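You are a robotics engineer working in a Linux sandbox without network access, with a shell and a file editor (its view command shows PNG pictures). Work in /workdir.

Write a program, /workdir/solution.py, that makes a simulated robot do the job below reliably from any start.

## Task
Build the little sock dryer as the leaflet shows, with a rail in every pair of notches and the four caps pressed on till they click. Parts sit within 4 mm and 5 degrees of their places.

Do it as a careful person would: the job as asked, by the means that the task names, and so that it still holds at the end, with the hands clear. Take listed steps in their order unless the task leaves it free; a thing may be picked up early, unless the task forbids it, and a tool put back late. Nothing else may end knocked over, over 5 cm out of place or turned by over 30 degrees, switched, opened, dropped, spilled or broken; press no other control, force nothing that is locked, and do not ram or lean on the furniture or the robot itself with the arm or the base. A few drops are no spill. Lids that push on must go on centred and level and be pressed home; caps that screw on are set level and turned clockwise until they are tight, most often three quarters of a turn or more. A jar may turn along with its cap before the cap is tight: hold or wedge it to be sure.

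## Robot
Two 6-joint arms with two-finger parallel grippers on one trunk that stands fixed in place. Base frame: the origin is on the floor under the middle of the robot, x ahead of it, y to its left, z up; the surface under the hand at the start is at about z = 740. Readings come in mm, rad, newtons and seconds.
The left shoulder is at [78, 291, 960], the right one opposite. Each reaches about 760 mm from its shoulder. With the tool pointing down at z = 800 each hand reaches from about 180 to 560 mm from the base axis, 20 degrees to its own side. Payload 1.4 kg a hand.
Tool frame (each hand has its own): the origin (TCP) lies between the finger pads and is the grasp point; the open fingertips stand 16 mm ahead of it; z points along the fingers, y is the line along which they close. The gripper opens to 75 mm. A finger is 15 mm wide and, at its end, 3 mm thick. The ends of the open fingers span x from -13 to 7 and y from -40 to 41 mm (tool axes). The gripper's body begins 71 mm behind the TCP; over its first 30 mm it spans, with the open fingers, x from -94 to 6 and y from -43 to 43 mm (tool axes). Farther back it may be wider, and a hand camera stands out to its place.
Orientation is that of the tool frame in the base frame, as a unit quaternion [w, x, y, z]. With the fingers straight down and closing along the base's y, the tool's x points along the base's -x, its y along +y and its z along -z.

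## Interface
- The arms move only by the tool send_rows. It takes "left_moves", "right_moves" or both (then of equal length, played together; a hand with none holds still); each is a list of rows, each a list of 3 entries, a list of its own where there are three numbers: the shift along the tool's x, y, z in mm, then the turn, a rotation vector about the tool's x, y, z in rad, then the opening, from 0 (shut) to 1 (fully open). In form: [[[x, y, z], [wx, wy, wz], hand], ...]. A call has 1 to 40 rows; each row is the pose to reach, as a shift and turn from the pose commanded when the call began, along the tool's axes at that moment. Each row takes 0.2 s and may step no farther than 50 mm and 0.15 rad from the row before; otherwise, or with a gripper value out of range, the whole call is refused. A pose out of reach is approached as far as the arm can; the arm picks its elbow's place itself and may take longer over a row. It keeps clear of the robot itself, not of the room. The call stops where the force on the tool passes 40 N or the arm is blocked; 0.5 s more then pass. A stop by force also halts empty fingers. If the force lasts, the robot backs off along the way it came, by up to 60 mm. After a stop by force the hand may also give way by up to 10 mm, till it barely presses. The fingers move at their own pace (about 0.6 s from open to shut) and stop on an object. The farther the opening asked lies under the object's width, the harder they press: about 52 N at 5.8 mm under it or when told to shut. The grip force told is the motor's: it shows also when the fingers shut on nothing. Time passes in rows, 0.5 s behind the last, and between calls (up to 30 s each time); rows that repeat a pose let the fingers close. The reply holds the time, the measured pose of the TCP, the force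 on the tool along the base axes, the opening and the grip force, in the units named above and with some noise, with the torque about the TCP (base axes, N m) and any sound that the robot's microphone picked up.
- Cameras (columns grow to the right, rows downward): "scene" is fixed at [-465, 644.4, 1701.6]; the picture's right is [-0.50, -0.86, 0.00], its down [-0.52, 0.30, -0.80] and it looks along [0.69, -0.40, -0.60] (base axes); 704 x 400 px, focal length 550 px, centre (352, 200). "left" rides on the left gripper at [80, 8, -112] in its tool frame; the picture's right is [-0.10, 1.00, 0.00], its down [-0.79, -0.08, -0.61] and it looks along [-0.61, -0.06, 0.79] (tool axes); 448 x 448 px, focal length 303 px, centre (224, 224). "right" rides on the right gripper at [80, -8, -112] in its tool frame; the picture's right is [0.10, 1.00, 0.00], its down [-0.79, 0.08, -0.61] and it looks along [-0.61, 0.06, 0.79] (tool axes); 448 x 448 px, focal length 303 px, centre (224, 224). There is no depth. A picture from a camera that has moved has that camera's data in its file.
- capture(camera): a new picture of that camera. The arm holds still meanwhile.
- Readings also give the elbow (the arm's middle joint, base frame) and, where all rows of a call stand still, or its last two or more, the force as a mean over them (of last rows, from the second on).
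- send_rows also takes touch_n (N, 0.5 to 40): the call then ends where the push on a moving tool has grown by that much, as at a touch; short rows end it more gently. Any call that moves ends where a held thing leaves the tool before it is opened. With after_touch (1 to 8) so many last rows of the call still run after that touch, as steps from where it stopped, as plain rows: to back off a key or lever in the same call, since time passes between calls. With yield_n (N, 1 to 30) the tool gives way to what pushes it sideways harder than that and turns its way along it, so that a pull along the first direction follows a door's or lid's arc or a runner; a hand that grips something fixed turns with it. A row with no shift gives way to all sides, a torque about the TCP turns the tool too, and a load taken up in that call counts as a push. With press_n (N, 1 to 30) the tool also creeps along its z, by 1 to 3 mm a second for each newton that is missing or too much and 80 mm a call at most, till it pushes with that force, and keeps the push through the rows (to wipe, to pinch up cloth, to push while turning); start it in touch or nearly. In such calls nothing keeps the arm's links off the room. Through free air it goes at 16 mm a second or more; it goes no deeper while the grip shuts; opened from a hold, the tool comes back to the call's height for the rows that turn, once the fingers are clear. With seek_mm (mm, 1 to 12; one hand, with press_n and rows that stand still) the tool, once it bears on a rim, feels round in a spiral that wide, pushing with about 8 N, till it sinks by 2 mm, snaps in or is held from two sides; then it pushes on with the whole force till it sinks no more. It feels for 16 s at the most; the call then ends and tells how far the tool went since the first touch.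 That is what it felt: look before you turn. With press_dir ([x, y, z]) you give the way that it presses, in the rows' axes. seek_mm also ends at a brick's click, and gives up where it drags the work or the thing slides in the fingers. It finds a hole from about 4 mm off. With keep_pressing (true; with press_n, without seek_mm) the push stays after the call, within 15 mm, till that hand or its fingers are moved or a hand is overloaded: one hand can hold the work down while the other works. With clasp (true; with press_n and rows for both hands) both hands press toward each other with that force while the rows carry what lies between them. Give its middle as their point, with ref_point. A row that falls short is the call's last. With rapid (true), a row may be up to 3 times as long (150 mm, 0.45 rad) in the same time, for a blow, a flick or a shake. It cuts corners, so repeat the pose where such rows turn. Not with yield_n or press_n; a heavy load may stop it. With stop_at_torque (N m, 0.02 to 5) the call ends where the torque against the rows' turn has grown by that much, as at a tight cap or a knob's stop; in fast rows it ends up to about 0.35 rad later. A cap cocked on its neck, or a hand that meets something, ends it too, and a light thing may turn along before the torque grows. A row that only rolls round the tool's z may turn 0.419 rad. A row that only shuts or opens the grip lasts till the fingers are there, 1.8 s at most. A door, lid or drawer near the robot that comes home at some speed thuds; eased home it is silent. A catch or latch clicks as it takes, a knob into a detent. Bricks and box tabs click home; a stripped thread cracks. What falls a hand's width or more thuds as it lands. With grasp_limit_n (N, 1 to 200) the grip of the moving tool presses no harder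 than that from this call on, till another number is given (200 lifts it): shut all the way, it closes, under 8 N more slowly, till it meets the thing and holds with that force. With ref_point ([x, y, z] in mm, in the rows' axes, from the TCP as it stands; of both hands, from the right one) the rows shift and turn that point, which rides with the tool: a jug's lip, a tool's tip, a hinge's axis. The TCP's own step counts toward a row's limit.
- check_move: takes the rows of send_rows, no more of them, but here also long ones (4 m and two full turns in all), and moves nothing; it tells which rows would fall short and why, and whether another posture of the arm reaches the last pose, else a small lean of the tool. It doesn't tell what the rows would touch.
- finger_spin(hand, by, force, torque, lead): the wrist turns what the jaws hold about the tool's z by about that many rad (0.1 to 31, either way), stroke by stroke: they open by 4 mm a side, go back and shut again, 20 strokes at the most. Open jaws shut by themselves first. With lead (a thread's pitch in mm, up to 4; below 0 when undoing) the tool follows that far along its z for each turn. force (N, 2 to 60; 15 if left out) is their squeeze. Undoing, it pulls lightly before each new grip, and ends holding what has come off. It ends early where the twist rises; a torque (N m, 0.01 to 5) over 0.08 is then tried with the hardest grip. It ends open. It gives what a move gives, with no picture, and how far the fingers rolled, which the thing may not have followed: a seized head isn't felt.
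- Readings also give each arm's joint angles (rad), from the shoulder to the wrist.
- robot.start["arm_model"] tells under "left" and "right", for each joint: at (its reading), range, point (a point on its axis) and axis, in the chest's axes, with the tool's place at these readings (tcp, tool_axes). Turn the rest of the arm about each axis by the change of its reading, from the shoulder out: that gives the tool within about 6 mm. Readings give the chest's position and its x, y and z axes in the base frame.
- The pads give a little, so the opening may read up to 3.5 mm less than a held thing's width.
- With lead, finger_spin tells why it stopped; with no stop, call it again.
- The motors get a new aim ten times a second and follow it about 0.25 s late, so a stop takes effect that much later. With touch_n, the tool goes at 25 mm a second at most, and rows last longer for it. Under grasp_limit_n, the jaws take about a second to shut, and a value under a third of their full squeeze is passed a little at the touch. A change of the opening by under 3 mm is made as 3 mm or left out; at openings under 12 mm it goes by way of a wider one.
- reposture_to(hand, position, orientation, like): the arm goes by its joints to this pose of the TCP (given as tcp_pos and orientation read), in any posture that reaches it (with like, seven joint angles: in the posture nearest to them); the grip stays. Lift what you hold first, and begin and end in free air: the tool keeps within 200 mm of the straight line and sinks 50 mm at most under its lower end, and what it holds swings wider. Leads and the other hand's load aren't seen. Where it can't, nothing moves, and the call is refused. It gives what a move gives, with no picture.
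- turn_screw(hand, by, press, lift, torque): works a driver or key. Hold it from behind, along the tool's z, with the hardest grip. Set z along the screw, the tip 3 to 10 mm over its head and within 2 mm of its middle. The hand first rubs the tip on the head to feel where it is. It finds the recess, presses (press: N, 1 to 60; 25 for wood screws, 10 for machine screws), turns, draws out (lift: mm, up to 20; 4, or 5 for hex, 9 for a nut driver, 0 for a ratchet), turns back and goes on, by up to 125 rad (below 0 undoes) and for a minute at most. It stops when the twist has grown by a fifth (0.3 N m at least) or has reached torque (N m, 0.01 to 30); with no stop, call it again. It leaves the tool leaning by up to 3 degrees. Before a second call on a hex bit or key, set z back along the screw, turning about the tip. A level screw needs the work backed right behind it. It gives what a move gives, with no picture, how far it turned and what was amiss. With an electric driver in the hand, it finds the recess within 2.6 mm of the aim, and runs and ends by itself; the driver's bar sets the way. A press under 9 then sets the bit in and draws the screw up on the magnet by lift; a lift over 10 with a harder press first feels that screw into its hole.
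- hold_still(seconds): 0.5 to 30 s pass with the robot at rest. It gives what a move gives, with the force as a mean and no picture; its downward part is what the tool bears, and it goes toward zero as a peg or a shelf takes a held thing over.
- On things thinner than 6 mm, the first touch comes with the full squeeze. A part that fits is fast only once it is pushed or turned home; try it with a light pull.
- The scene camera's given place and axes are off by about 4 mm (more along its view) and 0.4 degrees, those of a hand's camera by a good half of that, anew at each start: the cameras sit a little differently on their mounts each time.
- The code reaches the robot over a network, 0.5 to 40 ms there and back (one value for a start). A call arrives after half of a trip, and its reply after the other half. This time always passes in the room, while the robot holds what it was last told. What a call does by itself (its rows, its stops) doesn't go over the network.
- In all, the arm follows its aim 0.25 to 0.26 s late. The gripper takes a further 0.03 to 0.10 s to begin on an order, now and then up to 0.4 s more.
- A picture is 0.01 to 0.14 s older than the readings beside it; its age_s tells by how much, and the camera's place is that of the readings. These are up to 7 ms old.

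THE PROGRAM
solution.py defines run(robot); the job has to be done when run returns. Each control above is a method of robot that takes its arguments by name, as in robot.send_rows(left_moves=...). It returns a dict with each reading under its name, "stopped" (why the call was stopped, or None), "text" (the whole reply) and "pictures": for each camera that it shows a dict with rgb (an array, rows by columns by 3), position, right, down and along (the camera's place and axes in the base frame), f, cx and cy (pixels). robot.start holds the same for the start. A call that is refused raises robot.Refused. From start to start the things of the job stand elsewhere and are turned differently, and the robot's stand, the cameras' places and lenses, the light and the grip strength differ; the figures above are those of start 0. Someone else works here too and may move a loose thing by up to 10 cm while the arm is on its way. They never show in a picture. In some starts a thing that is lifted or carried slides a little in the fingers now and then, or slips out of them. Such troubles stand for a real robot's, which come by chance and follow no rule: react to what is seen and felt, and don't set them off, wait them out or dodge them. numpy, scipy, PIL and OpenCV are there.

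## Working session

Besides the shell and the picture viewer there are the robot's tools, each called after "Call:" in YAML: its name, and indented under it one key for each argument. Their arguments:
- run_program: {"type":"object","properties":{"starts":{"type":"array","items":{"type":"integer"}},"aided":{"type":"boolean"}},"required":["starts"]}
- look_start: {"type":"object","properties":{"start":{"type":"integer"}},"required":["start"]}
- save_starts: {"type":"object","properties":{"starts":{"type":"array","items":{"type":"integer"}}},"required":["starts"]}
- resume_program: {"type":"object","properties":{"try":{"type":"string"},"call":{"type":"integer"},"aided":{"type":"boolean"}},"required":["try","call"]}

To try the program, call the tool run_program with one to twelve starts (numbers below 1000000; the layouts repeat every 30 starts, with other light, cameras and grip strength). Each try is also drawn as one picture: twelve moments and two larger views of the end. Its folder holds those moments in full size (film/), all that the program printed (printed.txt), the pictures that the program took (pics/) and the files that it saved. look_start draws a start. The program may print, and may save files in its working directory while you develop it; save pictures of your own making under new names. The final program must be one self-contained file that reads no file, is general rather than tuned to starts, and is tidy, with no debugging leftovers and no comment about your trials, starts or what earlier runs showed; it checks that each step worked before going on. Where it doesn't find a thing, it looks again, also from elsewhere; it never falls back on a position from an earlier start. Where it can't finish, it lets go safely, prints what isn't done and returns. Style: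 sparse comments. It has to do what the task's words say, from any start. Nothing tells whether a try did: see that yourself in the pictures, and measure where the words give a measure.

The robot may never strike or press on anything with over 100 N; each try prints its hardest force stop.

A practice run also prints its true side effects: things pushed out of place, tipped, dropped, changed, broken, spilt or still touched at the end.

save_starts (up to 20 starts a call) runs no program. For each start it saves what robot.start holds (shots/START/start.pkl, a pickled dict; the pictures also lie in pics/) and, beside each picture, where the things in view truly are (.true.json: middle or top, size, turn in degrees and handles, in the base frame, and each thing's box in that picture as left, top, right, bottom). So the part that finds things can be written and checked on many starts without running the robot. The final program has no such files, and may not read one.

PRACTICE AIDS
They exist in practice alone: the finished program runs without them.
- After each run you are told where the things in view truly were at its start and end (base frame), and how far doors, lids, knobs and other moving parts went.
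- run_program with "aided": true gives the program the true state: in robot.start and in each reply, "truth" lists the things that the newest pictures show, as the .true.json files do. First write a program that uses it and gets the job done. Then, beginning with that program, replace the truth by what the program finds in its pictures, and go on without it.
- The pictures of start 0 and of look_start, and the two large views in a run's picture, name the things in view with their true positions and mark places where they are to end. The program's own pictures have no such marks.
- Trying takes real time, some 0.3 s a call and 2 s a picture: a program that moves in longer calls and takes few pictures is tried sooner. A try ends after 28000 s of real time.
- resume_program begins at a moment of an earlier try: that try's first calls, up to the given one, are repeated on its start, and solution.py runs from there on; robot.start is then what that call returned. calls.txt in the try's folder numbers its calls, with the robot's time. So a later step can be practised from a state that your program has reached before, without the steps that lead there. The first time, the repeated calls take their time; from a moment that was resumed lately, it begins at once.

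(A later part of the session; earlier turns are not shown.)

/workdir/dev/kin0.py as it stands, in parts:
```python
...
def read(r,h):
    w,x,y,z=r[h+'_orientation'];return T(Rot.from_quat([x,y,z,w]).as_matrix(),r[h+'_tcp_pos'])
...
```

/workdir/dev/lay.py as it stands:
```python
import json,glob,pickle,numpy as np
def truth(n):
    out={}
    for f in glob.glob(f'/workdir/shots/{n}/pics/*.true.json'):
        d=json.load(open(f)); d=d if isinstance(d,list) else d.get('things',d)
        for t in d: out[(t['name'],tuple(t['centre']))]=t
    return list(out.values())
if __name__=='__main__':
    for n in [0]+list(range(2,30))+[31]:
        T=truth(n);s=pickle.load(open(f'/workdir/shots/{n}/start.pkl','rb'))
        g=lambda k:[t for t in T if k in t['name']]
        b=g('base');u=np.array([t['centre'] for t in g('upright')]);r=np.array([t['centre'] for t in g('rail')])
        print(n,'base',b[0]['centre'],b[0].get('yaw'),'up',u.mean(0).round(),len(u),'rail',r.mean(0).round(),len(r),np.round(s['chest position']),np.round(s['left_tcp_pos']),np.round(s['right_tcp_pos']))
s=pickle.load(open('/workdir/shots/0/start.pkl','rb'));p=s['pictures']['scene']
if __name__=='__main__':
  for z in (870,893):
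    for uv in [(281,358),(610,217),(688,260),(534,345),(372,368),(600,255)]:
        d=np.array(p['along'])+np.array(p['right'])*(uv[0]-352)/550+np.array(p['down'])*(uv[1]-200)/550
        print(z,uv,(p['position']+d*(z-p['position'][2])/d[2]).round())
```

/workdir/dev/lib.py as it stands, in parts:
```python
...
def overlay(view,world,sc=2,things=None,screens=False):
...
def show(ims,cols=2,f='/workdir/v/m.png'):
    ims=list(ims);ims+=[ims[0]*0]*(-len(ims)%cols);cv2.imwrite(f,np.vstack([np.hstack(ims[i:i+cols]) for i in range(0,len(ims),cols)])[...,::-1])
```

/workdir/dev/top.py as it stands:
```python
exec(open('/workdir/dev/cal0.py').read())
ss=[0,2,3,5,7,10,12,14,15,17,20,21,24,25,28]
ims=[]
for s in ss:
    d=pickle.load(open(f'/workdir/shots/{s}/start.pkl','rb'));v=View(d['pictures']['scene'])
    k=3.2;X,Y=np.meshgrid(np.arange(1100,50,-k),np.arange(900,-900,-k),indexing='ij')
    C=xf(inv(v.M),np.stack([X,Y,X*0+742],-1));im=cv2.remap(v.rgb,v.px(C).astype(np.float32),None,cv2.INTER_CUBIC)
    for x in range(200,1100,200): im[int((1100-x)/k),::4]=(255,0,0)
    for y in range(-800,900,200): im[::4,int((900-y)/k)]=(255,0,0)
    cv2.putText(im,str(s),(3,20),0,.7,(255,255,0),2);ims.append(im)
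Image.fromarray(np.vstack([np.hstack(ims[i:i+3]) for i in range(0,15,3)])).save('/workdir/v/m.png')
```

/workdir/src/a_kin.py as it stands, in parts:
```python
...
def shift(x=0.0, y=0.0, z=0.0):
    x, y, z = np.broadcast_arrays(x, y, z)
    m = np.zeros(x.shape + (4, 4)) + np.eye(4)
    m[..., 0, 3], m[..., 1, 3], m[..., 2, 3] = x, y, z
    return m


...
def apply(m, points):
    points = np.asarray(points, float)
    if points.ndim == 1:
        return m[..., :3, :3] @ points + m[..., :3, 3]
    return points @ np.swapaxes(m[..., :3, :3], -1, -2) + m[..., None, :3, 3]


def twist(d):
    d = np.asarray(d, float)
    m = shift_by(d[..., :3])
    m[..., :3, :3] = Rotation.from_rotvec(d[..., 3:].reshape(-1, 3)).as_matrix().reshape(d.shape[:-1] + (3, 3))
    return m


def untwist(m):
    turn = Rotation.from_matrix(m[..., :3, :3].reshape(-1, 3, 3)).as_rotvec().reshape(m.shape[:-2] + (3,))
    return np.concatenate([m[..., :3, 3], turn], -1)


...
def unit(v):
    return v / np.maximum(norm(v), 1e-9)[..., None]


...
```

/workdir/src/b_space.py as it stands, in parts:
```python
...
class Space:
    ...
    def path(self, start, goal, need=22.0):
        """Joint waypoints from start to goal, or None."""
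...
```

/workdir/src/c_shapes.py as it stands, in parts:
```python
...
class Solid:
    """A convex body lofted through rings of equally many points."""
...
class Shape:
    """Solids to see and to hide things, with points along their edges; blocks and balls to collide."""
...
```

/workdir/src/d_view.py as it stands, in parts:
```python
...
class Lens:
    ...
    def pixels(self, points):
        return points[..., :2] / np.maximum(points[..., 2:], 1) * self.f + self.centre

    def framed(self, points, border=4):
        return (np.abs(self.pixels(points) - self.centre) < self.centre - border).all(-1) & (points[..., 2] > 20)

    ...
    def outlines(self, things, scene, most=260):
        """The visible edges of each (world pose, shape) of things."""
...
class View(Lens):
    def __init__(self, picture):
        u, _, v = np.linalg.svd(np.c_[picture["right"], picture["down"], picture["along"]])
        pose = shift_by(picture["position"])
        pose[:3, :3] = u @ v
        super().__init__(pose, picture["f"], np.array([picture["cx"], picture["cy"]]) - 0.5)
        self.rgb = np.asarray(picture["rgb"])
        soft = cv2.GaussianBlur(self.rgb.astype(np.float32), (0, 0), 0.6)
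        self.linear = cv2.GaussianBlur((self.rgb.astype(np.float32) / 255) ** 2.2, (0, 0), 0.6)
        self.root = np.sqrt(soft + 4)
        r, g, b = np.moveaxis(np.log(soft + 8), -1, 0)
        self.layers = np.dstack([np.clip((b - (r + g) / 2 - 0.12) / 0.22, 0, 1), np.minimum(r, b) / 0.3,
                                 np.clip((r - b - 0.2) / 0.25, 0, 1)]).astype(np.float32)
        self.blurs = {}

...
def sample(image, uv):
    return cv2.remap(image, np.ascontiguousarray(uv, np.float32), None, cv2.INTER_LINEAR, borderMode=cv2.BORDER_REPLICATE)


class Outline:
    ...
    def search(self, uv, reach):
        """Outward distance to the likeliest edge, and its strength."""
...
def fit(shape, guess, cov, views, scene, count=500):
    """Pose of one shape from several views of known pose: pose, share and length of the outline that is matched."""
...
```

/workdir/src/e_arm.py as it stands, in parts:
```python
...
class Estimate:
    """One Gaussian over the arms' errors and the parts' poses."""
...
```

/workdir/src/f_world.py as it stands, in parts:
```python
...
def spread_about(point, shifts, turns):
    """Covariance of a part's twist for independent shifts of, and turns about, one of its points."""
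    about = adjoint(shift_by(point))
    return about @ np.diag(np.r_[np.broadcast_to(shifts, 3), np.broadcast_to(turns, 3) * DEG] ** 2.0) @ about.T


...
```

```bash
cd /workdir; time python3 dev/t1.py 0; cat dev/c7.py | head -60; cat runs/008_start0/solution.py | head -30; python3 -c "
import sys;sys.path.insert(0,'dev')
from lay import *
for t in truth(0): print(t)"
```

```text
0 l [-2.91  2.12  0.74] [7.17 7.33 5.67] 0.82 [539.06 162.73 740.  ] [3.3  3.58] ba0.98 bo0.73 tr0.76
1 l [ 1.82  0.2  -2.34] [3.87 3.08 2.91] 0.46 [535.92 163.96 740.  ] [2.3  3.21] ba0.95 bo0.96 tr0.94
2 l [0.53 0.01 0.37] [3.19 2.67 2.27] 0.35 [534.38 163.86 740.  ] [1.65 2.95] tr0.92
3 l [ 2.4   0.07 -0.23] [2.84 2.55 2.11] 0.39 [534.16 163.84 740.  ] [1.58 2.94] tr0.51
4 l [0.3  0.08 0.39] [2.52 2.07 1.85] 0.35 [533.97 163.73 740.  ] [1.51 2.9 ] tr0.98
9 l [-0.07  0.11 -0.38] [2.44 2.29 1.8 ] 0.34 [533.56 164.16 739.98] [1.43 2.84] ba0.89 bo0.79
18 l [-0.95  0.25 -0.87] [3.42 1.8  1.32] 0.28 [534.39 164.81 740.01] [1.36 2.79] ba0.99 bo0.54
27 l [-0.39  0.43  0.7 ] [2.2  1.26 1.68] 1.00 [534.47 164.99 739.99] [1.32 2.77] ba0.80 bo0.71 tr0.94
36 l [-0.42 -0.07  0.05] [1.28 1.7  1.56] 0.27 [534.71 165.21 739.99] [1.29 2.75] ba0.93 tr0.82
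45 l [-0.5   0.22 -0.04] [2.06 1.45 1.5 ] 0.62 [534.7  165.19 739.97] [1.28 2.74] ba0.93 tr0.50
54 l [ 0.35 -0.13 -0.1 ] [1.63 1.26 1.09] 0.40 [534.81 165.2  739.96] [1.27 2.73] ba0.96 tr0.83
56 r [ 1.75 -0.97  0.59] [2.64 2.83 2.43] 0.50 [534.56 164.39 739.95] [0.79 1.69] ba0.96 bo0.84
57 r [1.61 0.95 0.65] [2.34 2.2  1.89] 0.52 [534.86 165.46 739.95] [0.65 1.41] ba0.98 bo0.71
58 r [0.82 1.04 0.59] [2.01 1.83 2.12] 0.61 [534.94 165.84 739.94] [0.62 1.34] ba0.98 bo1.00 tr0.59
59 r [-0.01 -0.12 -0.56] [1.71 1.73 2.14] 0.55 [534.82 165.39 739.94] [0.39 0.83] ba0.94 bo0.71
60 r [-1.17  1.52  1.08] [1.85 1.72 1.92] 0.54 [534.85 165.53 739.94] [0.38 0.81] ba0.96 bo1.00 tr0.96
63 r [ 0.2  -0.25  0.15] [1.4  1.41 1.63] 0.43 [534.67 165.   739.93] [0.33 0.71] ba0.94 bo0.97
72 r [-0.05  1.07  0.77] [1.24 1.37 1.39] 0.48 [534.58 164.85 739.91] [0.27 0.6 ] ba0.99 bo0.98
81 r [ 0.54 -1.23 -0.28] [1.47 1.42 1.32] 0.46 [534.5 164.9 739.9] [0.25 0.54] ba0.98 tr0.64
90 r [ 1.12  0.38 -0.55] [1.53 1.19 1.54] 0.54 [534.41 164.77 739.89] [0.23 0.5 ] ba0.93 bo0.78
99 r [ 2.03 -0.31  0.14] [1.6  1.38 1.21] 0.87 [534.4  164.94 739.88] [0.22 0.47] ba0.92 tr0.60
108 r [ 0.63 -0.92  0.16] [1.02 1.05 1.21] 0.30 [534.36 164.85 739.88] [0.2  0.45] ba0.92 bo0.55
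[65.7   0.82  0.8   0.61  1.7   1.6   1.46]
base [534.36 164.86 739.88  -0.02   0.07   8.74]
board [ 489.36 -218.5   740.05   -0.04    0.03    0.09]
tray [514.76 466.01 740.08   0.05  -0.    15.75]
upright [-104.95    0.1    11.09    0.08   -0.08    0.03]
upright [-35.    -0.18  11.05  -0.19  -0.11  -0.  ]
upright [34.96  0.01 11.04  0.11 -0.07  0.01]
upright [104.68  -0.2   10.93  -0.02   0.02   0.01]
exec(open('/workdir/dev/c6.py').read().split("if __name__")[0])
def solve2(S,feats,noise):
    # every link gets a 6-dof twist that is linear in features
    O,objs,I=DATA[S];sd=np.concatenate([f[1] for f in feats]);m=len(sd);no=6*len(objs)+2;n=2*(6+m)+no+6*len(O);x=np.zeros(n)
    P=np.r_[np.tile(np.r_[[2.4]*3,[.004]*3,sd],2),np.r_[.5,.5,.1,1e-4,1e-4,.005,np.tile([1,1,1,.002,.002,.005],len(objs)-1)],.001,.001,np.tile(noise,len(O))]**-2.
    Fs=[np.hstack([f[0](o) for f in feats]) for o in O]
    for it in range(3):
        H=np.diag(P);g=P*x;cost=P@x**2
        for i,(o,(A,b)) in enumerate(zip(O,I)):
            h=o['h'];k=HANDS.index(h)*(6+m);F=Fs[i];oi=2*(6+m)+no+6*i;mount=inv(fk(h,o['a']))@o['read']
            d=(F@x[k+6:k+6+m]+E@x[oi:oi+6]).reshape(6,6);f=shift(*ROOT[h]);fr=[]
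            for j in range(6): f=f@LINKS[j]@rot(AXES[j],o['a'][j])@twist(d[j]);fr.append(f)
            cam=f@FLANGE@mount@twist(x[k:k+6]);e=untwist(inv(o['cam'])@cam);J=np.hstack([adjoint(inv(cam)@f) for f in fr])
            idx=np.r_[k:k+6+m,oi:oi+6,2*(6+m):2*(6+m)+no-2,2*(6+m)+no-2+HANDS.index(h)]
            D=np.zeros((len(b),len(idx)));D[:6,:6]=np.eye(6);D[:6,6:6+m]=J@F;D[:6,6+m:12+m]=J@E;D[6:,12+m:]=np.eye(no-1)
            y=np.r_[e,(D@x[idx])[6:]];H[np.ix_(idx,idx)]+=D.T@A@D;g[idx]+=D.T@(A@y+b);cost+=y@A@y+2*b@y
        x-=np.linalg.solve(H,g)
    ev=cost+np.linalg.slogdet(H)[1]-np.log(P).sum()
    return x,ev,m,no
E=np.zeros((36,6))
for j in range(6): E[6*j+3+AXES[j],j]=1
jf=lambda f,s:(lambda o:E*f(o),np.ones(6)*s)
FE=dict(off=jf(lambda o:1,.03),back=jf(lambda o:np.sign(o['cmd']-o['a']),.003),grav=jf(lambda o:o['g'],[1e-3,1e-3,2e-3,.005,.005,.005]),gs=jf(lambda o:np.tanh(o['g']/.05),.003),
 lin=jf(lambda o:o['a'],.01),geo=(lambda o:np.eye(36),np.tile([1,1,1,.003,.003,.003],6)))
for k in (1,2,3,4,5,6,8,9,10,12): FE['s%d'%k]=jf(lambda o,k=k:np.sin(k*o['a']),.005);FE['c%d'%k]=jf(lambda o,k=k:np.cos(k*o['a']),.005)
def test(names,S='0',noise=.003,show=False):
    x,ev,m,no=solve2(S,[FE[k] for k in names.split()],[noise]*6);r=x[2*(6+m)+no:].reshape(-1,6);print(names,'%.0f'%ev,r.std(0)*1e3)
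    if show:
        for k in (0,1):
            y=x[k*(6+m):][:6+m];print('  mount',y[:3],y[3:6]*1e3);i=6
            for nm in names.split(): l=len(FE[nm][1]);print('    ',nm,y[i:i+l]*1e3 if l==6 else (y[i:i+l].reshape(6,6)*[1,1,1,1e3,1e3,1e3]));i+=l
    return x,m,no
if __name__=='__main__':
    for e in ['','back','back grav','back gs','back lin','back geo']+['back s%d c%d'%(k,k) for k in (1,2,3,4,5,6,8,9,10,12)]: test('off '+e)
exec(open('/workdir/dev/kin0.py').read())
def run(robot):
    d=Dev(robot)
    for h,path,pic in pickle.load(open('/workdir/dev/calplan.pkl','rb')):
        A=[];c=d.cmd[h]
        for b in path[1:]:
            n=int(max(np.abs(b-c)@[550,550,480,330,280,170]/45,np.abs(b-c).sum()/.14))+1
            A+=[c+(b-c)*(i+1)/n for i in range(n)];c=b
        r=d.send(h,A+[c]*3)
        if r['stopped']: break
        if pic: d.pic(h,str(pic))
    d.save()
{'name': 'dryer base', 'centre': [541.0, 163.0, 760.0], 'size': [298.0, 200.0, 40.0], 'yaw': 9.0, 'tilt': 0, 'foot_top_z': [740.0, 780.0], 'box': [126, 154, 290, 322]}
{'name': 'drying rail', 'centre': [494.0, 565.0, 771.0], 'size': [302.0, 13.0, 13.0], 'yaw': 16.0, 'tilt': 0, 'foot_top_z': [764.0, 777.0]}
{'name': 'drying rail', 'centre': [502.0, 536.0, 771.0], 'size': [302.0, 13.0, 13.0], 'yaw': 16.0, 'tilt': 0, 'foot_top_z': [764.0, 777.0]}
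{'name': 'drying rail', 'centre': [510.0, 508.0, 771.0], 'size': [302.0, 13.0, 13.0], 'yaw': 16.0, 'tilt': 0, 'foot_top_z': [764.0, 777.0], 'box': [439, 246, 448, 296]}
{'name': 'drying rail', 'centre': [518.0, 479.0, 771.0], 'size': [302.0, 13.0, 13.0], 'yaw': 16.0, 'tilt': 0, 'foot_top_z': [764.0, 777.0], 'box': [425, 145, 447, 279]}
{'name': 'drying rail', 'centre': [526.0, 450.0, 771.0], 'size': [302.0, 13.0, 13.0], 'yaw': 16.0, 'tilt': 0, 'foot_top_z': [764.0, 777.0], 'box': [406, 153, 420, 264]}
{'name': 'drying rail', 'centre': [534.0, 421.0, 771.0], 'size': [302.0, 13.0, 13.0], 'yaw': 16.0, 'tilt': 0, 'foot_top_z': [764.0, 777.0], 'box': [383, 161, 394, 250]}
{'name': 'drying rail', 'centre': [542.0, 392.0, 771.0], 'size': [302.0, 13.0, 13.0], 'yaw': 16.0, 'tilt': 0, 'foot_top_z': [764.0, 777.0], 'box': [358, 168, 371, 233]}
{'name': 'drying rail', 'centre': [550.0, 363.0, 771.0], 'size': [302.0, 13.0, 13.0], 'yaw': 16.0, 'tilt': 0, 'foot_top_z': [764.0, 777.0], 'box': [334, 175, 347, 215]}
{'name': 'dryer upright', 'centre': [390.0, -220.0, 876.0], 'size': [16.0, 16.0, 251.0], 'yaw': -90.0, 'tilt': 0, 'foot_top_z': [751.0, 1002.0]}
{'name': 'dryer upright', 'centre': [460.0, -220.0, 876.0], 'size': [16.0, 16.0, 251.0], 'yaw': -90.0, 'tilt': 0, 'foot_top_z': [751.0, 1002.0]}
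{'name': 'dryer upright', 'centre': [530.0, -220.0, 876.0], 'size': [16.0, 16.0, 251.0], 'yaw': -90.0, 'tilt': 0, 'foot_top_z': [751.0, 1002.0]}
{'name': 'dryer upright', 'centre': [600.0, -220.0, 876.0], 'size': [16.0, 16.0, 251.0], 'yaw': -90.0, 'tilt': 0, 'foot_top_z': [751.0, 1002.0]}
{'name': 'wide dryer arm', 'centre': [495.0, -25.0, 764.0], 'size': [218.0, 24.0, 26.0], 'yaw': 0.0, 'tilt': 0, 'foot_top_z': [751.0, 777.0], 'box': [57, 175, 100, 253]}
{'name': 'wide dryer arm', 'centre': [495.0, -68.0, 764.0], 'size': [218.0, 24.0, 26.0], 'yaw': 0.0, 'tilt': 0, 'foot_top_z': [751.0, 777.0], 'box': [22, 178, 82, 272]}
{'name': 'narrow dryer arm', 'centre': [495.0, -111.0, 764.0], 'size': [148.0, 24.0, 26.0], 'yaw': 0.0, 'tilt': 0, 'foot_top_z': [751.0, 777.0], 'box': [2, 202, 62, 288]}
real	0m57.653s
user	0m56.481s
sys	0m0.910s
```

```bash
cd /workdir; cat > dev/f1.py <<'E'
exec(open('/workdir/dev/lib.py').read())
ims=[]
for s,h in((0,'left'),(5,'left'),(7,'right')):
    d=pickle.load(open(f'/workdir/shots/{s}/start.pkl','rb'));a=Arm(type('R',(),{'start':d}),h,Estimate());v=View(d['pictures'][h])
    im=cv2.resize(v.rgb,None,fx=3,fy=3,interpolation=cv2.INTER_CUBIC);print(untwist(a.mount),v.f,a.gap)
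    for sg in(-1,1):
        for p in[(7,37.5,16),(-7,37.5,16),(7,40.5,16),(7,37.5,0),(7,37.5,-15),(7,37.5,-38),(-13,37.5,0)]:
            u=(v.pixels(apply(inv(a.mount),np.array(p)*[1,sg,1]))+.5)*3-.5;cv2.circle(im,(int(u[0]),int(u[1])),2,(255,0,0),-1)
    ims.append(np.uint8((im[540:1000,100:1244]/255)**.6*255))
show(ims,1)
E
python3 dev/f1.py
```

```text
[  79.38    7.75 -112.04   -0.5    -0.55    1.6 ] 302.6 75.0
[  79.33    7.26 -112.16   -0.5    -0.55    1.6 ] 302.6 75.0
[  79.58   -8.15 -111.73   -0.53   -0.48    1.42] 302.6 75.2
```

View /workdir/v/m.png

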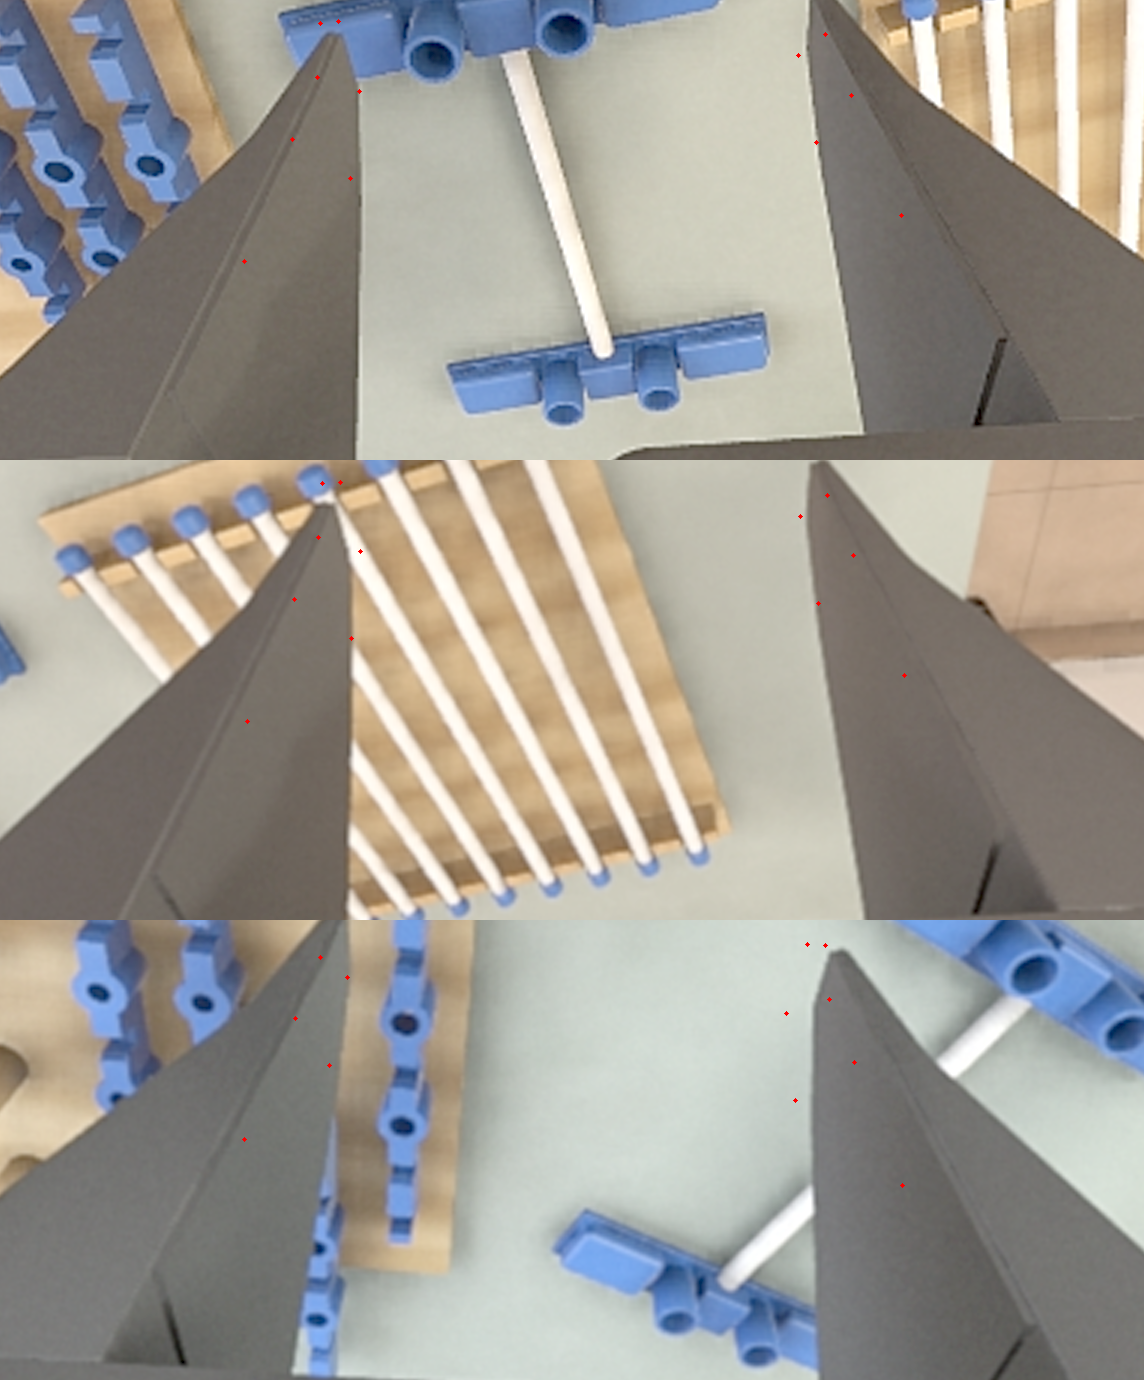

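```bash
cd /workdir; python3 - <<'E'
import re
s=open('src/d_view.py').read()
s=s.replace("""        self.layers = np.dstack([np.clip((b - (r + g) / 2 - 0.12) / 0.22, 0, 1), np.minimum(r, b) / 0.3,
                                 np.clip((r - b - 0.2) / 0.25, 0, 1)]).astype(np.float32)""","""        light = np.maximum(r, b)
        self.layers = np.dstack([np.clip((b - (r + g) / 2 - 0.12) / 0.22, 0, 1), np.minimum(r, b) / 0.3,
                                 np.clip((r - b - 0.2) / 0.25, 0, 1),
                                 np.clip((np.median(light[-100:-60]) + 0.8 - light) / 0.45, 0, 1)]).astype(np.float32)""")
open('src/d_view.py','w').write(s)
E
cat > dev/f2.py <<'E'
exec(open('/workdir/dev/lib.py').read())
from scipy.optimize import minimize
def tips(p):
    levels=((16,p[0],p[1],p[2]),(p[9],p[3],7,p[4]),(4,p[5],7,p[6]),(-2,p[7],7,p[8]))
    return Shape([Solid([[(x0,s*37.5,z),(x1,s*37.5,z),(x1,s*(37.5+t),z),(x0,s*(37.5+t),z)] for z,x0,x1,t in levels],DARK) for s in(-1,1)],spacing=1.)
V=[]
for s in [0]+list(range(2,30))+[31]:
    d=pickle.load(open(f'/workdir/shots/{s}/start.pkl','rb'))
    for h in HANDS:
        a=Arm(type('R',(),{'start':d}),h,Estimate());v=View(d['pictures'][h]);v.pose=a.mount;V.append([v,np.eye(4)])
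p=np.array([-2,6,2,-7,3,-11.5,3.6,-14,4,13.5])
cov=spread_about([80,0,-112],2.5,.25)
for it in range(4):
    sh=tips(p);D=[]
    for x in V:
        x[1],m,l=fit(sh,np.eye(4),cov,[x[0]],[]);D.append(np.r_[untwist(x[1]@shift(0,0,10))-[0,0,10,0,0,0],m,l])
    D=np.array(D);print(it,p,'\n',np.median(D,0),D.mean(0),D.std(0),np.sort(D[:,6])[:6])
    mean=D[:,:6].mean(0)
    C=[]
    for v,m in V:
        o=v.outlines([(m,sh)],[(m,sh)])[0];uv=v.pixels(apply(inv(v.pose)@m,o.points));off,st=o.search(uv,3);k=o.silhouette&(st>.8)&(o.points[:,2]>-1.5)
        C.append((v,m@twist(-mean),(uv+off[:,None]*o.normals)[k]))
    def cost(p):
        levels=((16,p[0],p[1],p[2]),(p[9],p[3],7,p[4]),(4,p[5],7,p[6]),(-2,p[7],7,p[8]));c=0
        P=[np.array([[(x0,s*37.5,z),(x1,s*37.5,z),(x1,s*(37.5+t),z),(x0,s*(37.5+t),z)] for z,x0,x1,t in levels]) for s in(-1,1)]
        for v,m,uv in C:
            ds=[]
            for q in P:
                u=v.pixels(apply(inv(v.pose)@m,q.reshape(-1,3))).astype(np.float32);hh=cv2.convexHull(u)[:,0].astype(float);e=unit(np.roll(hh,-1,0)-hh);n=np.c_[e[:,1],-e[:,0]]
                ds.append((uv@n.T-(hh*n).sum(1)).max(1))
            c+=np.log1p((np.minimum(*ds)/.5)**2).sum()
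        return c+((p-[-2,6,2,-7,3,-11.5,3.6,-14,4,13.5])**2).sum()*2
    r=minimize(cost,p,method='Powell',options=dict(maxfev=500,xtol=.02));p=r.x;print(r.fun/sum(len(c[2]) for c in C))
ims=[]
for v,m in V[:12]: ims.append(overlay(v,None,5,[(m,sh)])[850:1250].take(np.r_[500:850,1400:1750],1))
show([cv2.resize(i,None,fx=.6,fy=.6,interpolation=cv2.INTER_AREA) for i in ims],3)
E
time python3 dev/f2.py
```

```text
0 [ -2.    6.    2.   -7.    3.  -11.5   3.6 -14.    4.   13.5] 
 [ -0.22  -0.13  -0.73  -0.     0.     0.     0.58 153.35] [ -0.45   0.09  -0.41  -0.     0.     0.     0.58 152.32] [1.8  1.65 2.37 0.   0.   0.   0.02 6.76] [0.52 0.52 0.53 0.54 0.55 0.56]
0.3481528673816271
1 [ -2.73   5.62   3.06  -7.11   2.24 -11.5    3.6  -20.14   5.14  13.1 ] 
 [  0.1   -0.08  -0.12  -0.     0.     0.     0.7  211.37] [ -0.07   0.09   0.3   -0.     0.     0.     0.69 209.84] [ 1.79  1.64  2.37  0.    0.    0.    0.03 10.25] [0.59 0.59 0.63 0.64 0.64 0.65]
0.38902375176407233
2 [ -2.66   5.78   2.91  -6.94   2.28 -11.5    3.6  -19.97   5.13  13.31] 
 [  0.04  -0.08  -0.14   0.     0.     0.     0.69 210.63] [ -0.12   0.09   0.22  -0.     0.     0.     0.68 208.64] [1.79 1.65 2.39 0.   0.   0.   0.03 8.97] [0.6  0.6  0.62 0.63 0.63 0.65]
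0.35171191794944695
3 [ -1.79   4.85   3.61  -6.46   2.17 -11.5    3.6  -19.98   5.14  13.85] 
 [  0.01  -0.09  -0.2   -0.     0.     0.     0.69 206.84] [ -0.15   0.09   0.23  -0.     0.     0.     0.68 206.41] [1.79 1.64 2.36 0.   0.   0.   0.03 9.39] [0.6  0.6  0.63 0.63 0.64 0.65]
0.35825087874046935
real	1m9.108s
user	1m0.041s
sys	0m8.898s
```

View /workdir/v/m.png

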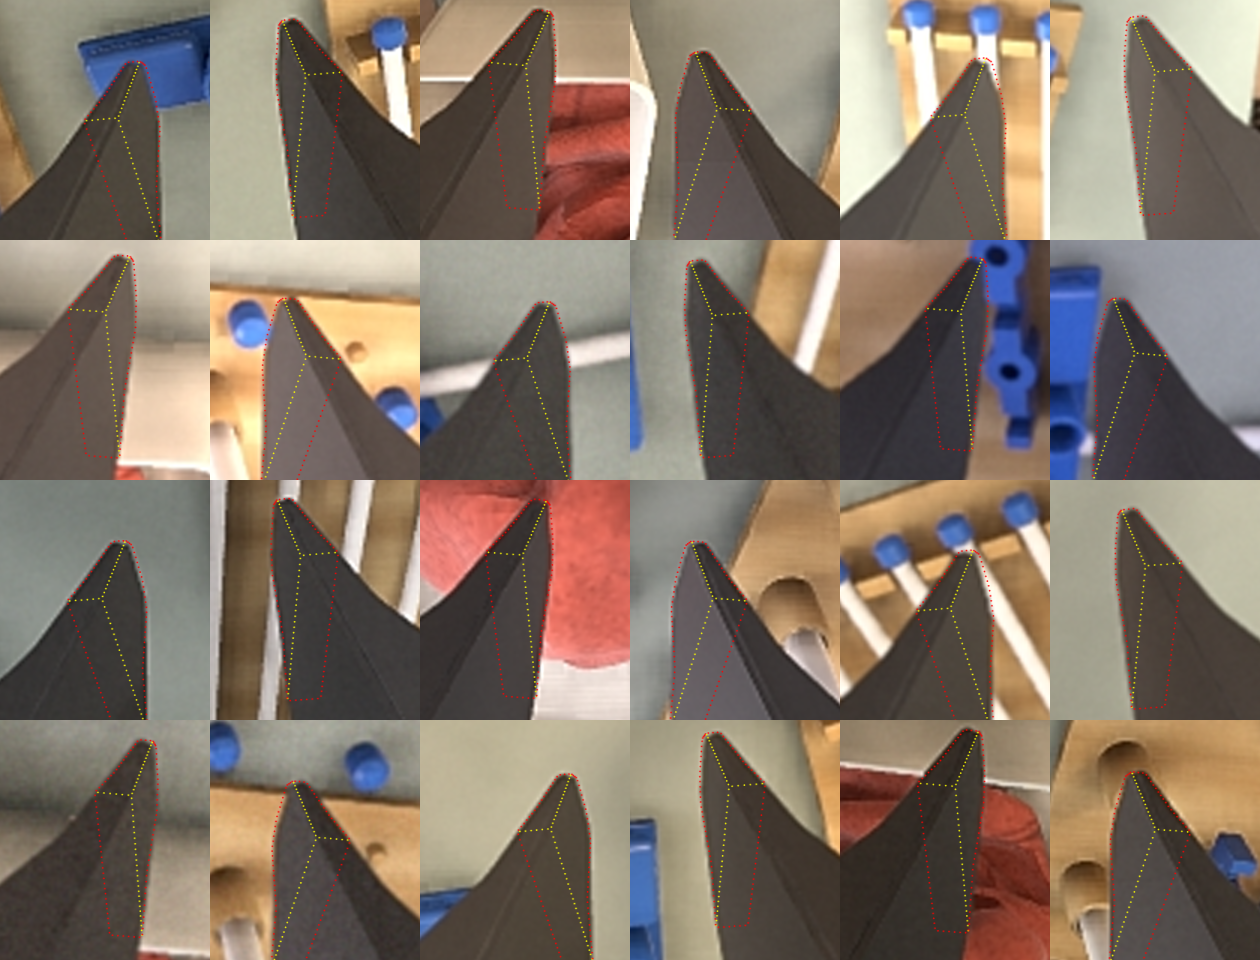

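```bash
cd /workdir; cat > dev/f3.py <<'E'
exec(open('/workdir/dev/lib.py').read())
R=[]
for s in [0]+list(range(2,30))+[31]:
    d=pickle.load(open(f'/workdir/shots/{s}/start.pkl','rb'))
    for h in HANDS+('scene',):
        v=View(d['pictures'][h]);L=np.log(cv2.GaussianBlur(v.rgb.astype(np.float32),(0,0),1.5)+8);C=np.dstack([L[...,2]-(L[...,0]+L[...,1])/2,L[...,0]-L[...,1],L[...,1]])
        X,Y=np.meshgrid(np.arange(320,720,5.),np.arange(-250,650,5.));P=apply(inv(v.pose),np.c_[X.ravel(),Y.ravel(),X.ravel()*0+740]);k=v.framed(P)
        T=sample(C,v.pixels(P[k])[None])[0]
        g=np.median(C[340:400,100:350].reshape(-1,3),0)
        T=T[T[:,2]>(g[2]+.5 if h!='scene' else 4.6)]
        H,a,b=np.histogram2d(T[:,0],T[:,1],[np.arange(-.3,.3,.01),np.arange(-.2,.2,.01)]);H=ndimage.gaussian_filter(H,1.2);i,j=np.unravel_index(H.argmax(),H.shape)
        t=np.median(T[(abs(T[:,0]-a[i])<.04)&(abs(T[:,1]-b[j])<.03)],0)
        F=C.reshape(-1,3);bl=F[F[:,0]>t[0]+.35];wd=T[(T[:,0]<t[0]-.2)&(T[:,1]<.4)]
        f=lambda x:np.median(x,0) if len(x)>60 else np.full(3,np.nan)
        R.append(np.r_[h=='scene',g,t,f(bl),f(wd),np.percentile(bl[:,0],10) if len(bl)>200 else np.nan])
R=np.array(R)
for sc in(0,1):
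    Q=R[R[:,0]==sc]
    for n,i in(('grip',1),('table',4),('blue',7),('wood',10)):
        print(sc,n,np.nanpercentile(Q[:,i:i+3],[0,10,50,90,100],0).T.ravel())
    for n,i in(('table',4),('blue',7),('wood',10)): print('  minus grip',n,np.nanpercentile(Q[:,i:i+3]-Q[:,1:4],[0,10,50,90,100],0).T.ravel())
    for n,i in(('blue',7),('wood',10)): print('  minus table',n,np.nanpercentile(Q[:,i:i+3]-Q[:,4:7],[0,10,50,90,100],0).T.ravel())
E
time python3 dev/f3.py
```

```text
0 grip [-0.2  -0.14 -0.05 -0.01  0.07 -0.05  0.01  0.06  0.11  0.15  3.8   4.01  4.18  4.36  4.56]
0 table [-0.19 -0.09 -0.03  0.04  0.11 -0.13 -0.06 -0.01  0.03  0.06  4.55  4.72  5.13  5.29  5.49]
0 blue [ 0.47  0.6   0.69  0.75  0.82 -0.5  -0.39 -0.32 -0.27 -0.2   4.22  4.33  4.49  4.68  4.92]
0 wood [-0.58 -0.48 -0.42 -0.36 -0.29  0.08  0.16  0.21  0.24  0.28  4.69  4.83  5.    5.12  5.37]
  minus grip table [-0.01 -0.    0.01  0.11  0.18 -0.1  -0.09 -0.08 -0.06 -0.03  0.54  0.59  0.94  1.07  1.19]
  minus grip blue [ 0.58  0.68  0.74  0.79  0.81 -0.45 -0.43 -0.39 -0.35 -0.28  0.16  0.21  0.32  0.45  0.54]
  minus grip wood [-0.39 -0.38 -0.36 -0.34 -0.3   0.03  0.13  0.14  0.16  0.16  0.6   0.66  0.82  0.98  1.08]
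  minus table blue [ 0.55  0.65  0.72  0.76  0.78 -0.37 -0.35 -0.32 -0.26 -0.19 -0.81 -0.71 -0.62 -0.35 -0.21]
  minus table wood [-0.52 -0.47 -0.38 -0.36 -0.33  0.13  0.19  0.22  0.23  0.24 -0.27 -0.25 -0.16  0.28  0.49]
1 grip [-0.44 -0.32 -0.13  0.    0.02 -0.07  0.01  0.07  0.24  0.29  4.2   4.41  4.74  5.01  5.18]
1 table [-0.2  -0.13 -0.04  0.01  0.04 -0.09 -0.07 -0.03  0.02  0.05  4.83  4.94  5.04  5.13  5.2 ]
1 blue [ 0.4   0.45  0.56  0.7   0.72 -0.34 -0.33 -0.24 -0.16 -0.14  4.17  4.29  4.41  4.51  4.57]
1 wood [-0.51 -0.44 -0.37 -0.32 -0.28  0.12  0.14  0.19  0.24  0.25  4.76  4.8   4.84  4.96  5.02]
  minus grip table [-0.02 -0.01  0.04  0.25  0.27 -0.25 -0.24 -0.1  -0.01  0.   -0.05  0.03  0.32  0.56  0.86]
  minus grip blue [ 0.54  0.62  0.7   0.84  0.92 -0.5  -0.43 -0.35 -0.23 -0.17 -0.8  -0.62 -0.32 -0.    0.1 ]
  minus grip wood [-0.38 -0.37 -0.27 -0.07 -0.04 -0.05 -0.03  0.11  0.21  0.22 -0.22 -0.16  0.14  0.47  0.62]
  minus table blue [ 0.5   0.53  0.63  0.72  0.74 -0.31 -0.28 -0.22 -0.17 -0.15 -0.83 -0.73 -0.63 -0.57 -0.53]
  minus table wood [-0.37 -0.36 -0.32 -0.3  -0.26  0.19  0.21  0.21  0.23  0.24 -0.3  -0.25 -0.17 -0.09 -0.06]
real	0m5.677s
user	0m5.198s
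sys	0m0.452s
```

```bash
cd /workdir; python3 - <<'E'
import sys;sys.path.insert(0,'dev')
from lay import *
for n in [0]+list(range(2,30))+[31]:
    T=truth(n);g=lambda k:[t for t in T if k in t['name']]
    b=g('base')[0];u=np.array([t['centre'] for t in g('upright')]);r=np.array([t['centre'] for t in g('rail')]);U=u.mean(0)
    print(n,U[:2].round(),len(u),'base',(np.array(b['centre'])-U)[:2].round(),b['yaw'],'tray',(r.mean(0)-U)[:2].round(),g('rail')[0]['yaw'],len(r),'|',' '.join('%s(%d,%d,%d;%d,%d)'%(t['name'][0],*(np.array(t['centre'])-[U[0],U[1],740]),t['yaw'],t['tilt']) for t in g('dryer arm') if abs(t['centre'][0]-U[0])>1 or t['yaw']))
E
python3 dev/top.py
```

```text
0 [ 495. -220.] 4 base [ 46. 383.] 9.0 tray [ 27. 684.] 16.0 8 | 
2 [ 545. -370.] 4 base [ 78. 376.] 1.0 tray [  0. 738.] -15.0 8 | w(-15,136,24;177,0) n(156,32,24;95,0)
3 [ 395. -270.] 4 base [ 77. 416.] -85.0 tray [ 26. 760.] -9.0 8 | 
4 [ 395. -270.] 4 base [ 99. 392.] -88.0 tray [ 38. 817.] 2.0 8 | 
5 [ 545. -370.] 4 base [ 53. 408.] 2.0 tray [-28. 714.] 14.0 8 | w(152,233,22;21,11)
6 [ 495. -320.] 4 base [ 94. 392.] 96.0 tray [  3. 750.] 21.0 8 | 
7 [ 445. -320.] 4 base [ 43. 429.] -24.0 tray [ -9. 822.] -2.0 8 | w(146,151,24;-1,0)
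8 [ 447. -368.] 4 base [ 39. 430.] -78.0 tray [-11. 809.] 3.0 8 | w(4,195,24;-1,0) w(185,26,12;-92,90) n(3,109,24;-1,0)
9 [ 445. -270.] 4 base [ 73. 412.] 85.0 tray [-10. 778.] -17.0 8 | w(156,61,24;-99,0)
10 [ 545. -370.] 4 base [ 46. 383.] 179.0 tray [-16. 717.] 25.0 8 | n(151,75,24;-91,0)
11 [ 445. -270.] 4 base [ 63. 437.] 84.0 tray [ 35. 767.] 6.0 8 | 
12 [ 495. -320.] 4 base [ 39. 406.] 90.0 tray [ 46. 769.] -10.0 8 | 
13 [ 445. -270.] 4 base [ 43. 422.] -86.0 tray [ -6. 777.] -14.0 8 | w(155,38,24;80,0)
14 [ 395. -370.] 4 base [ 57. 413.] -69.0 tray [ 45. 740.] -1.0 8 | 
15 [ 513. -419.] 4 base [ 33. 431.] -100.0 tray [  8. 819.] -2.0 8 | w(-17,194,24;5,0) w(-13,152,24;5,0) n(-9,109,24;5,0)
16 [ 445. -370.] 4 base [ 93. 408.] -88.0 tray [-28. 745.] 2.0 8 | w(8,242,13;-1,85) n(164,86,24;-176,8)
17 [ 445. -220.] 4 base [ 33. 416.] -88.0 tray [-15. 771.] -9.0 8 | n(184,165,12;88,90)
18 [ 445. -270.] 4 base [ 59. 427.] 108.0 tray [ 50. 781.] 9.0 8 | 
19 [ 495. -270.] 4 base [ 51. 418.] -179.0 tray [ 27. 693.] 0.0 8 | w(167,212,23;-176,5)
20 [ 445. -320.] 4 base [ 45. 408.] -17.0 tray [ -0. 788.] -18.0 8 | n(159,158,24;-82,0)
21 [ 495. -270.] 4 base [ 52. 412.] 174.0 tray [ 35. 791.] -5.0 8 | 
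22 [ 495. -320.] 4 base [ 65. 425.] -75.0 tray [  2. 831.] 6.0 8 | 
23 [ 495. -320.] 4 base [ 63. 416.] -86.0 tray [ -1. 832.] -2.0 8 | w(87,219,24;-1,0)
24 [ 445. -270.] 4 base [ 50. 372.] 164.0 tray [ 13. 709.] -10.0 8 | 
25 [ 445. -370.] 4 base [ 40. 427.] 104.0 tray [ 38. 771.] -8.0 8 | n(185,15,12;-83,90)
26 [ 445. -270.] 4 base [ 31. 394.] 164.0 tray [-22. 787.] 6.0 8 | 
27 [ 445. -370.] 4 base [ 96. 437.] -85.0 tray [ 39. 770.] -6.0 8 | 
28 [ 395. -270.] 4 base [ 85. 408.] -81.0 tray [  4. 727.] -2.0 8 | w(188,11,12;-98,90)
29 [ 457. -272.] 4 base [ 51. 442.] 7.0 tray [ 20. 768.] 11.0 8 | w(-8,194,24;2,0) w(-70,42,24;177,0) n(-4,108,24;2,0)
31 [ 480. -370.] 3 base [ 17. 415.] -87.0 tray [-24. 755.] -13.0 8 | w(-35,195,24;0,0) w(-35,152,24;0,0) n(-35,109,24;0,0) n(-35,66,24;0,0)
```

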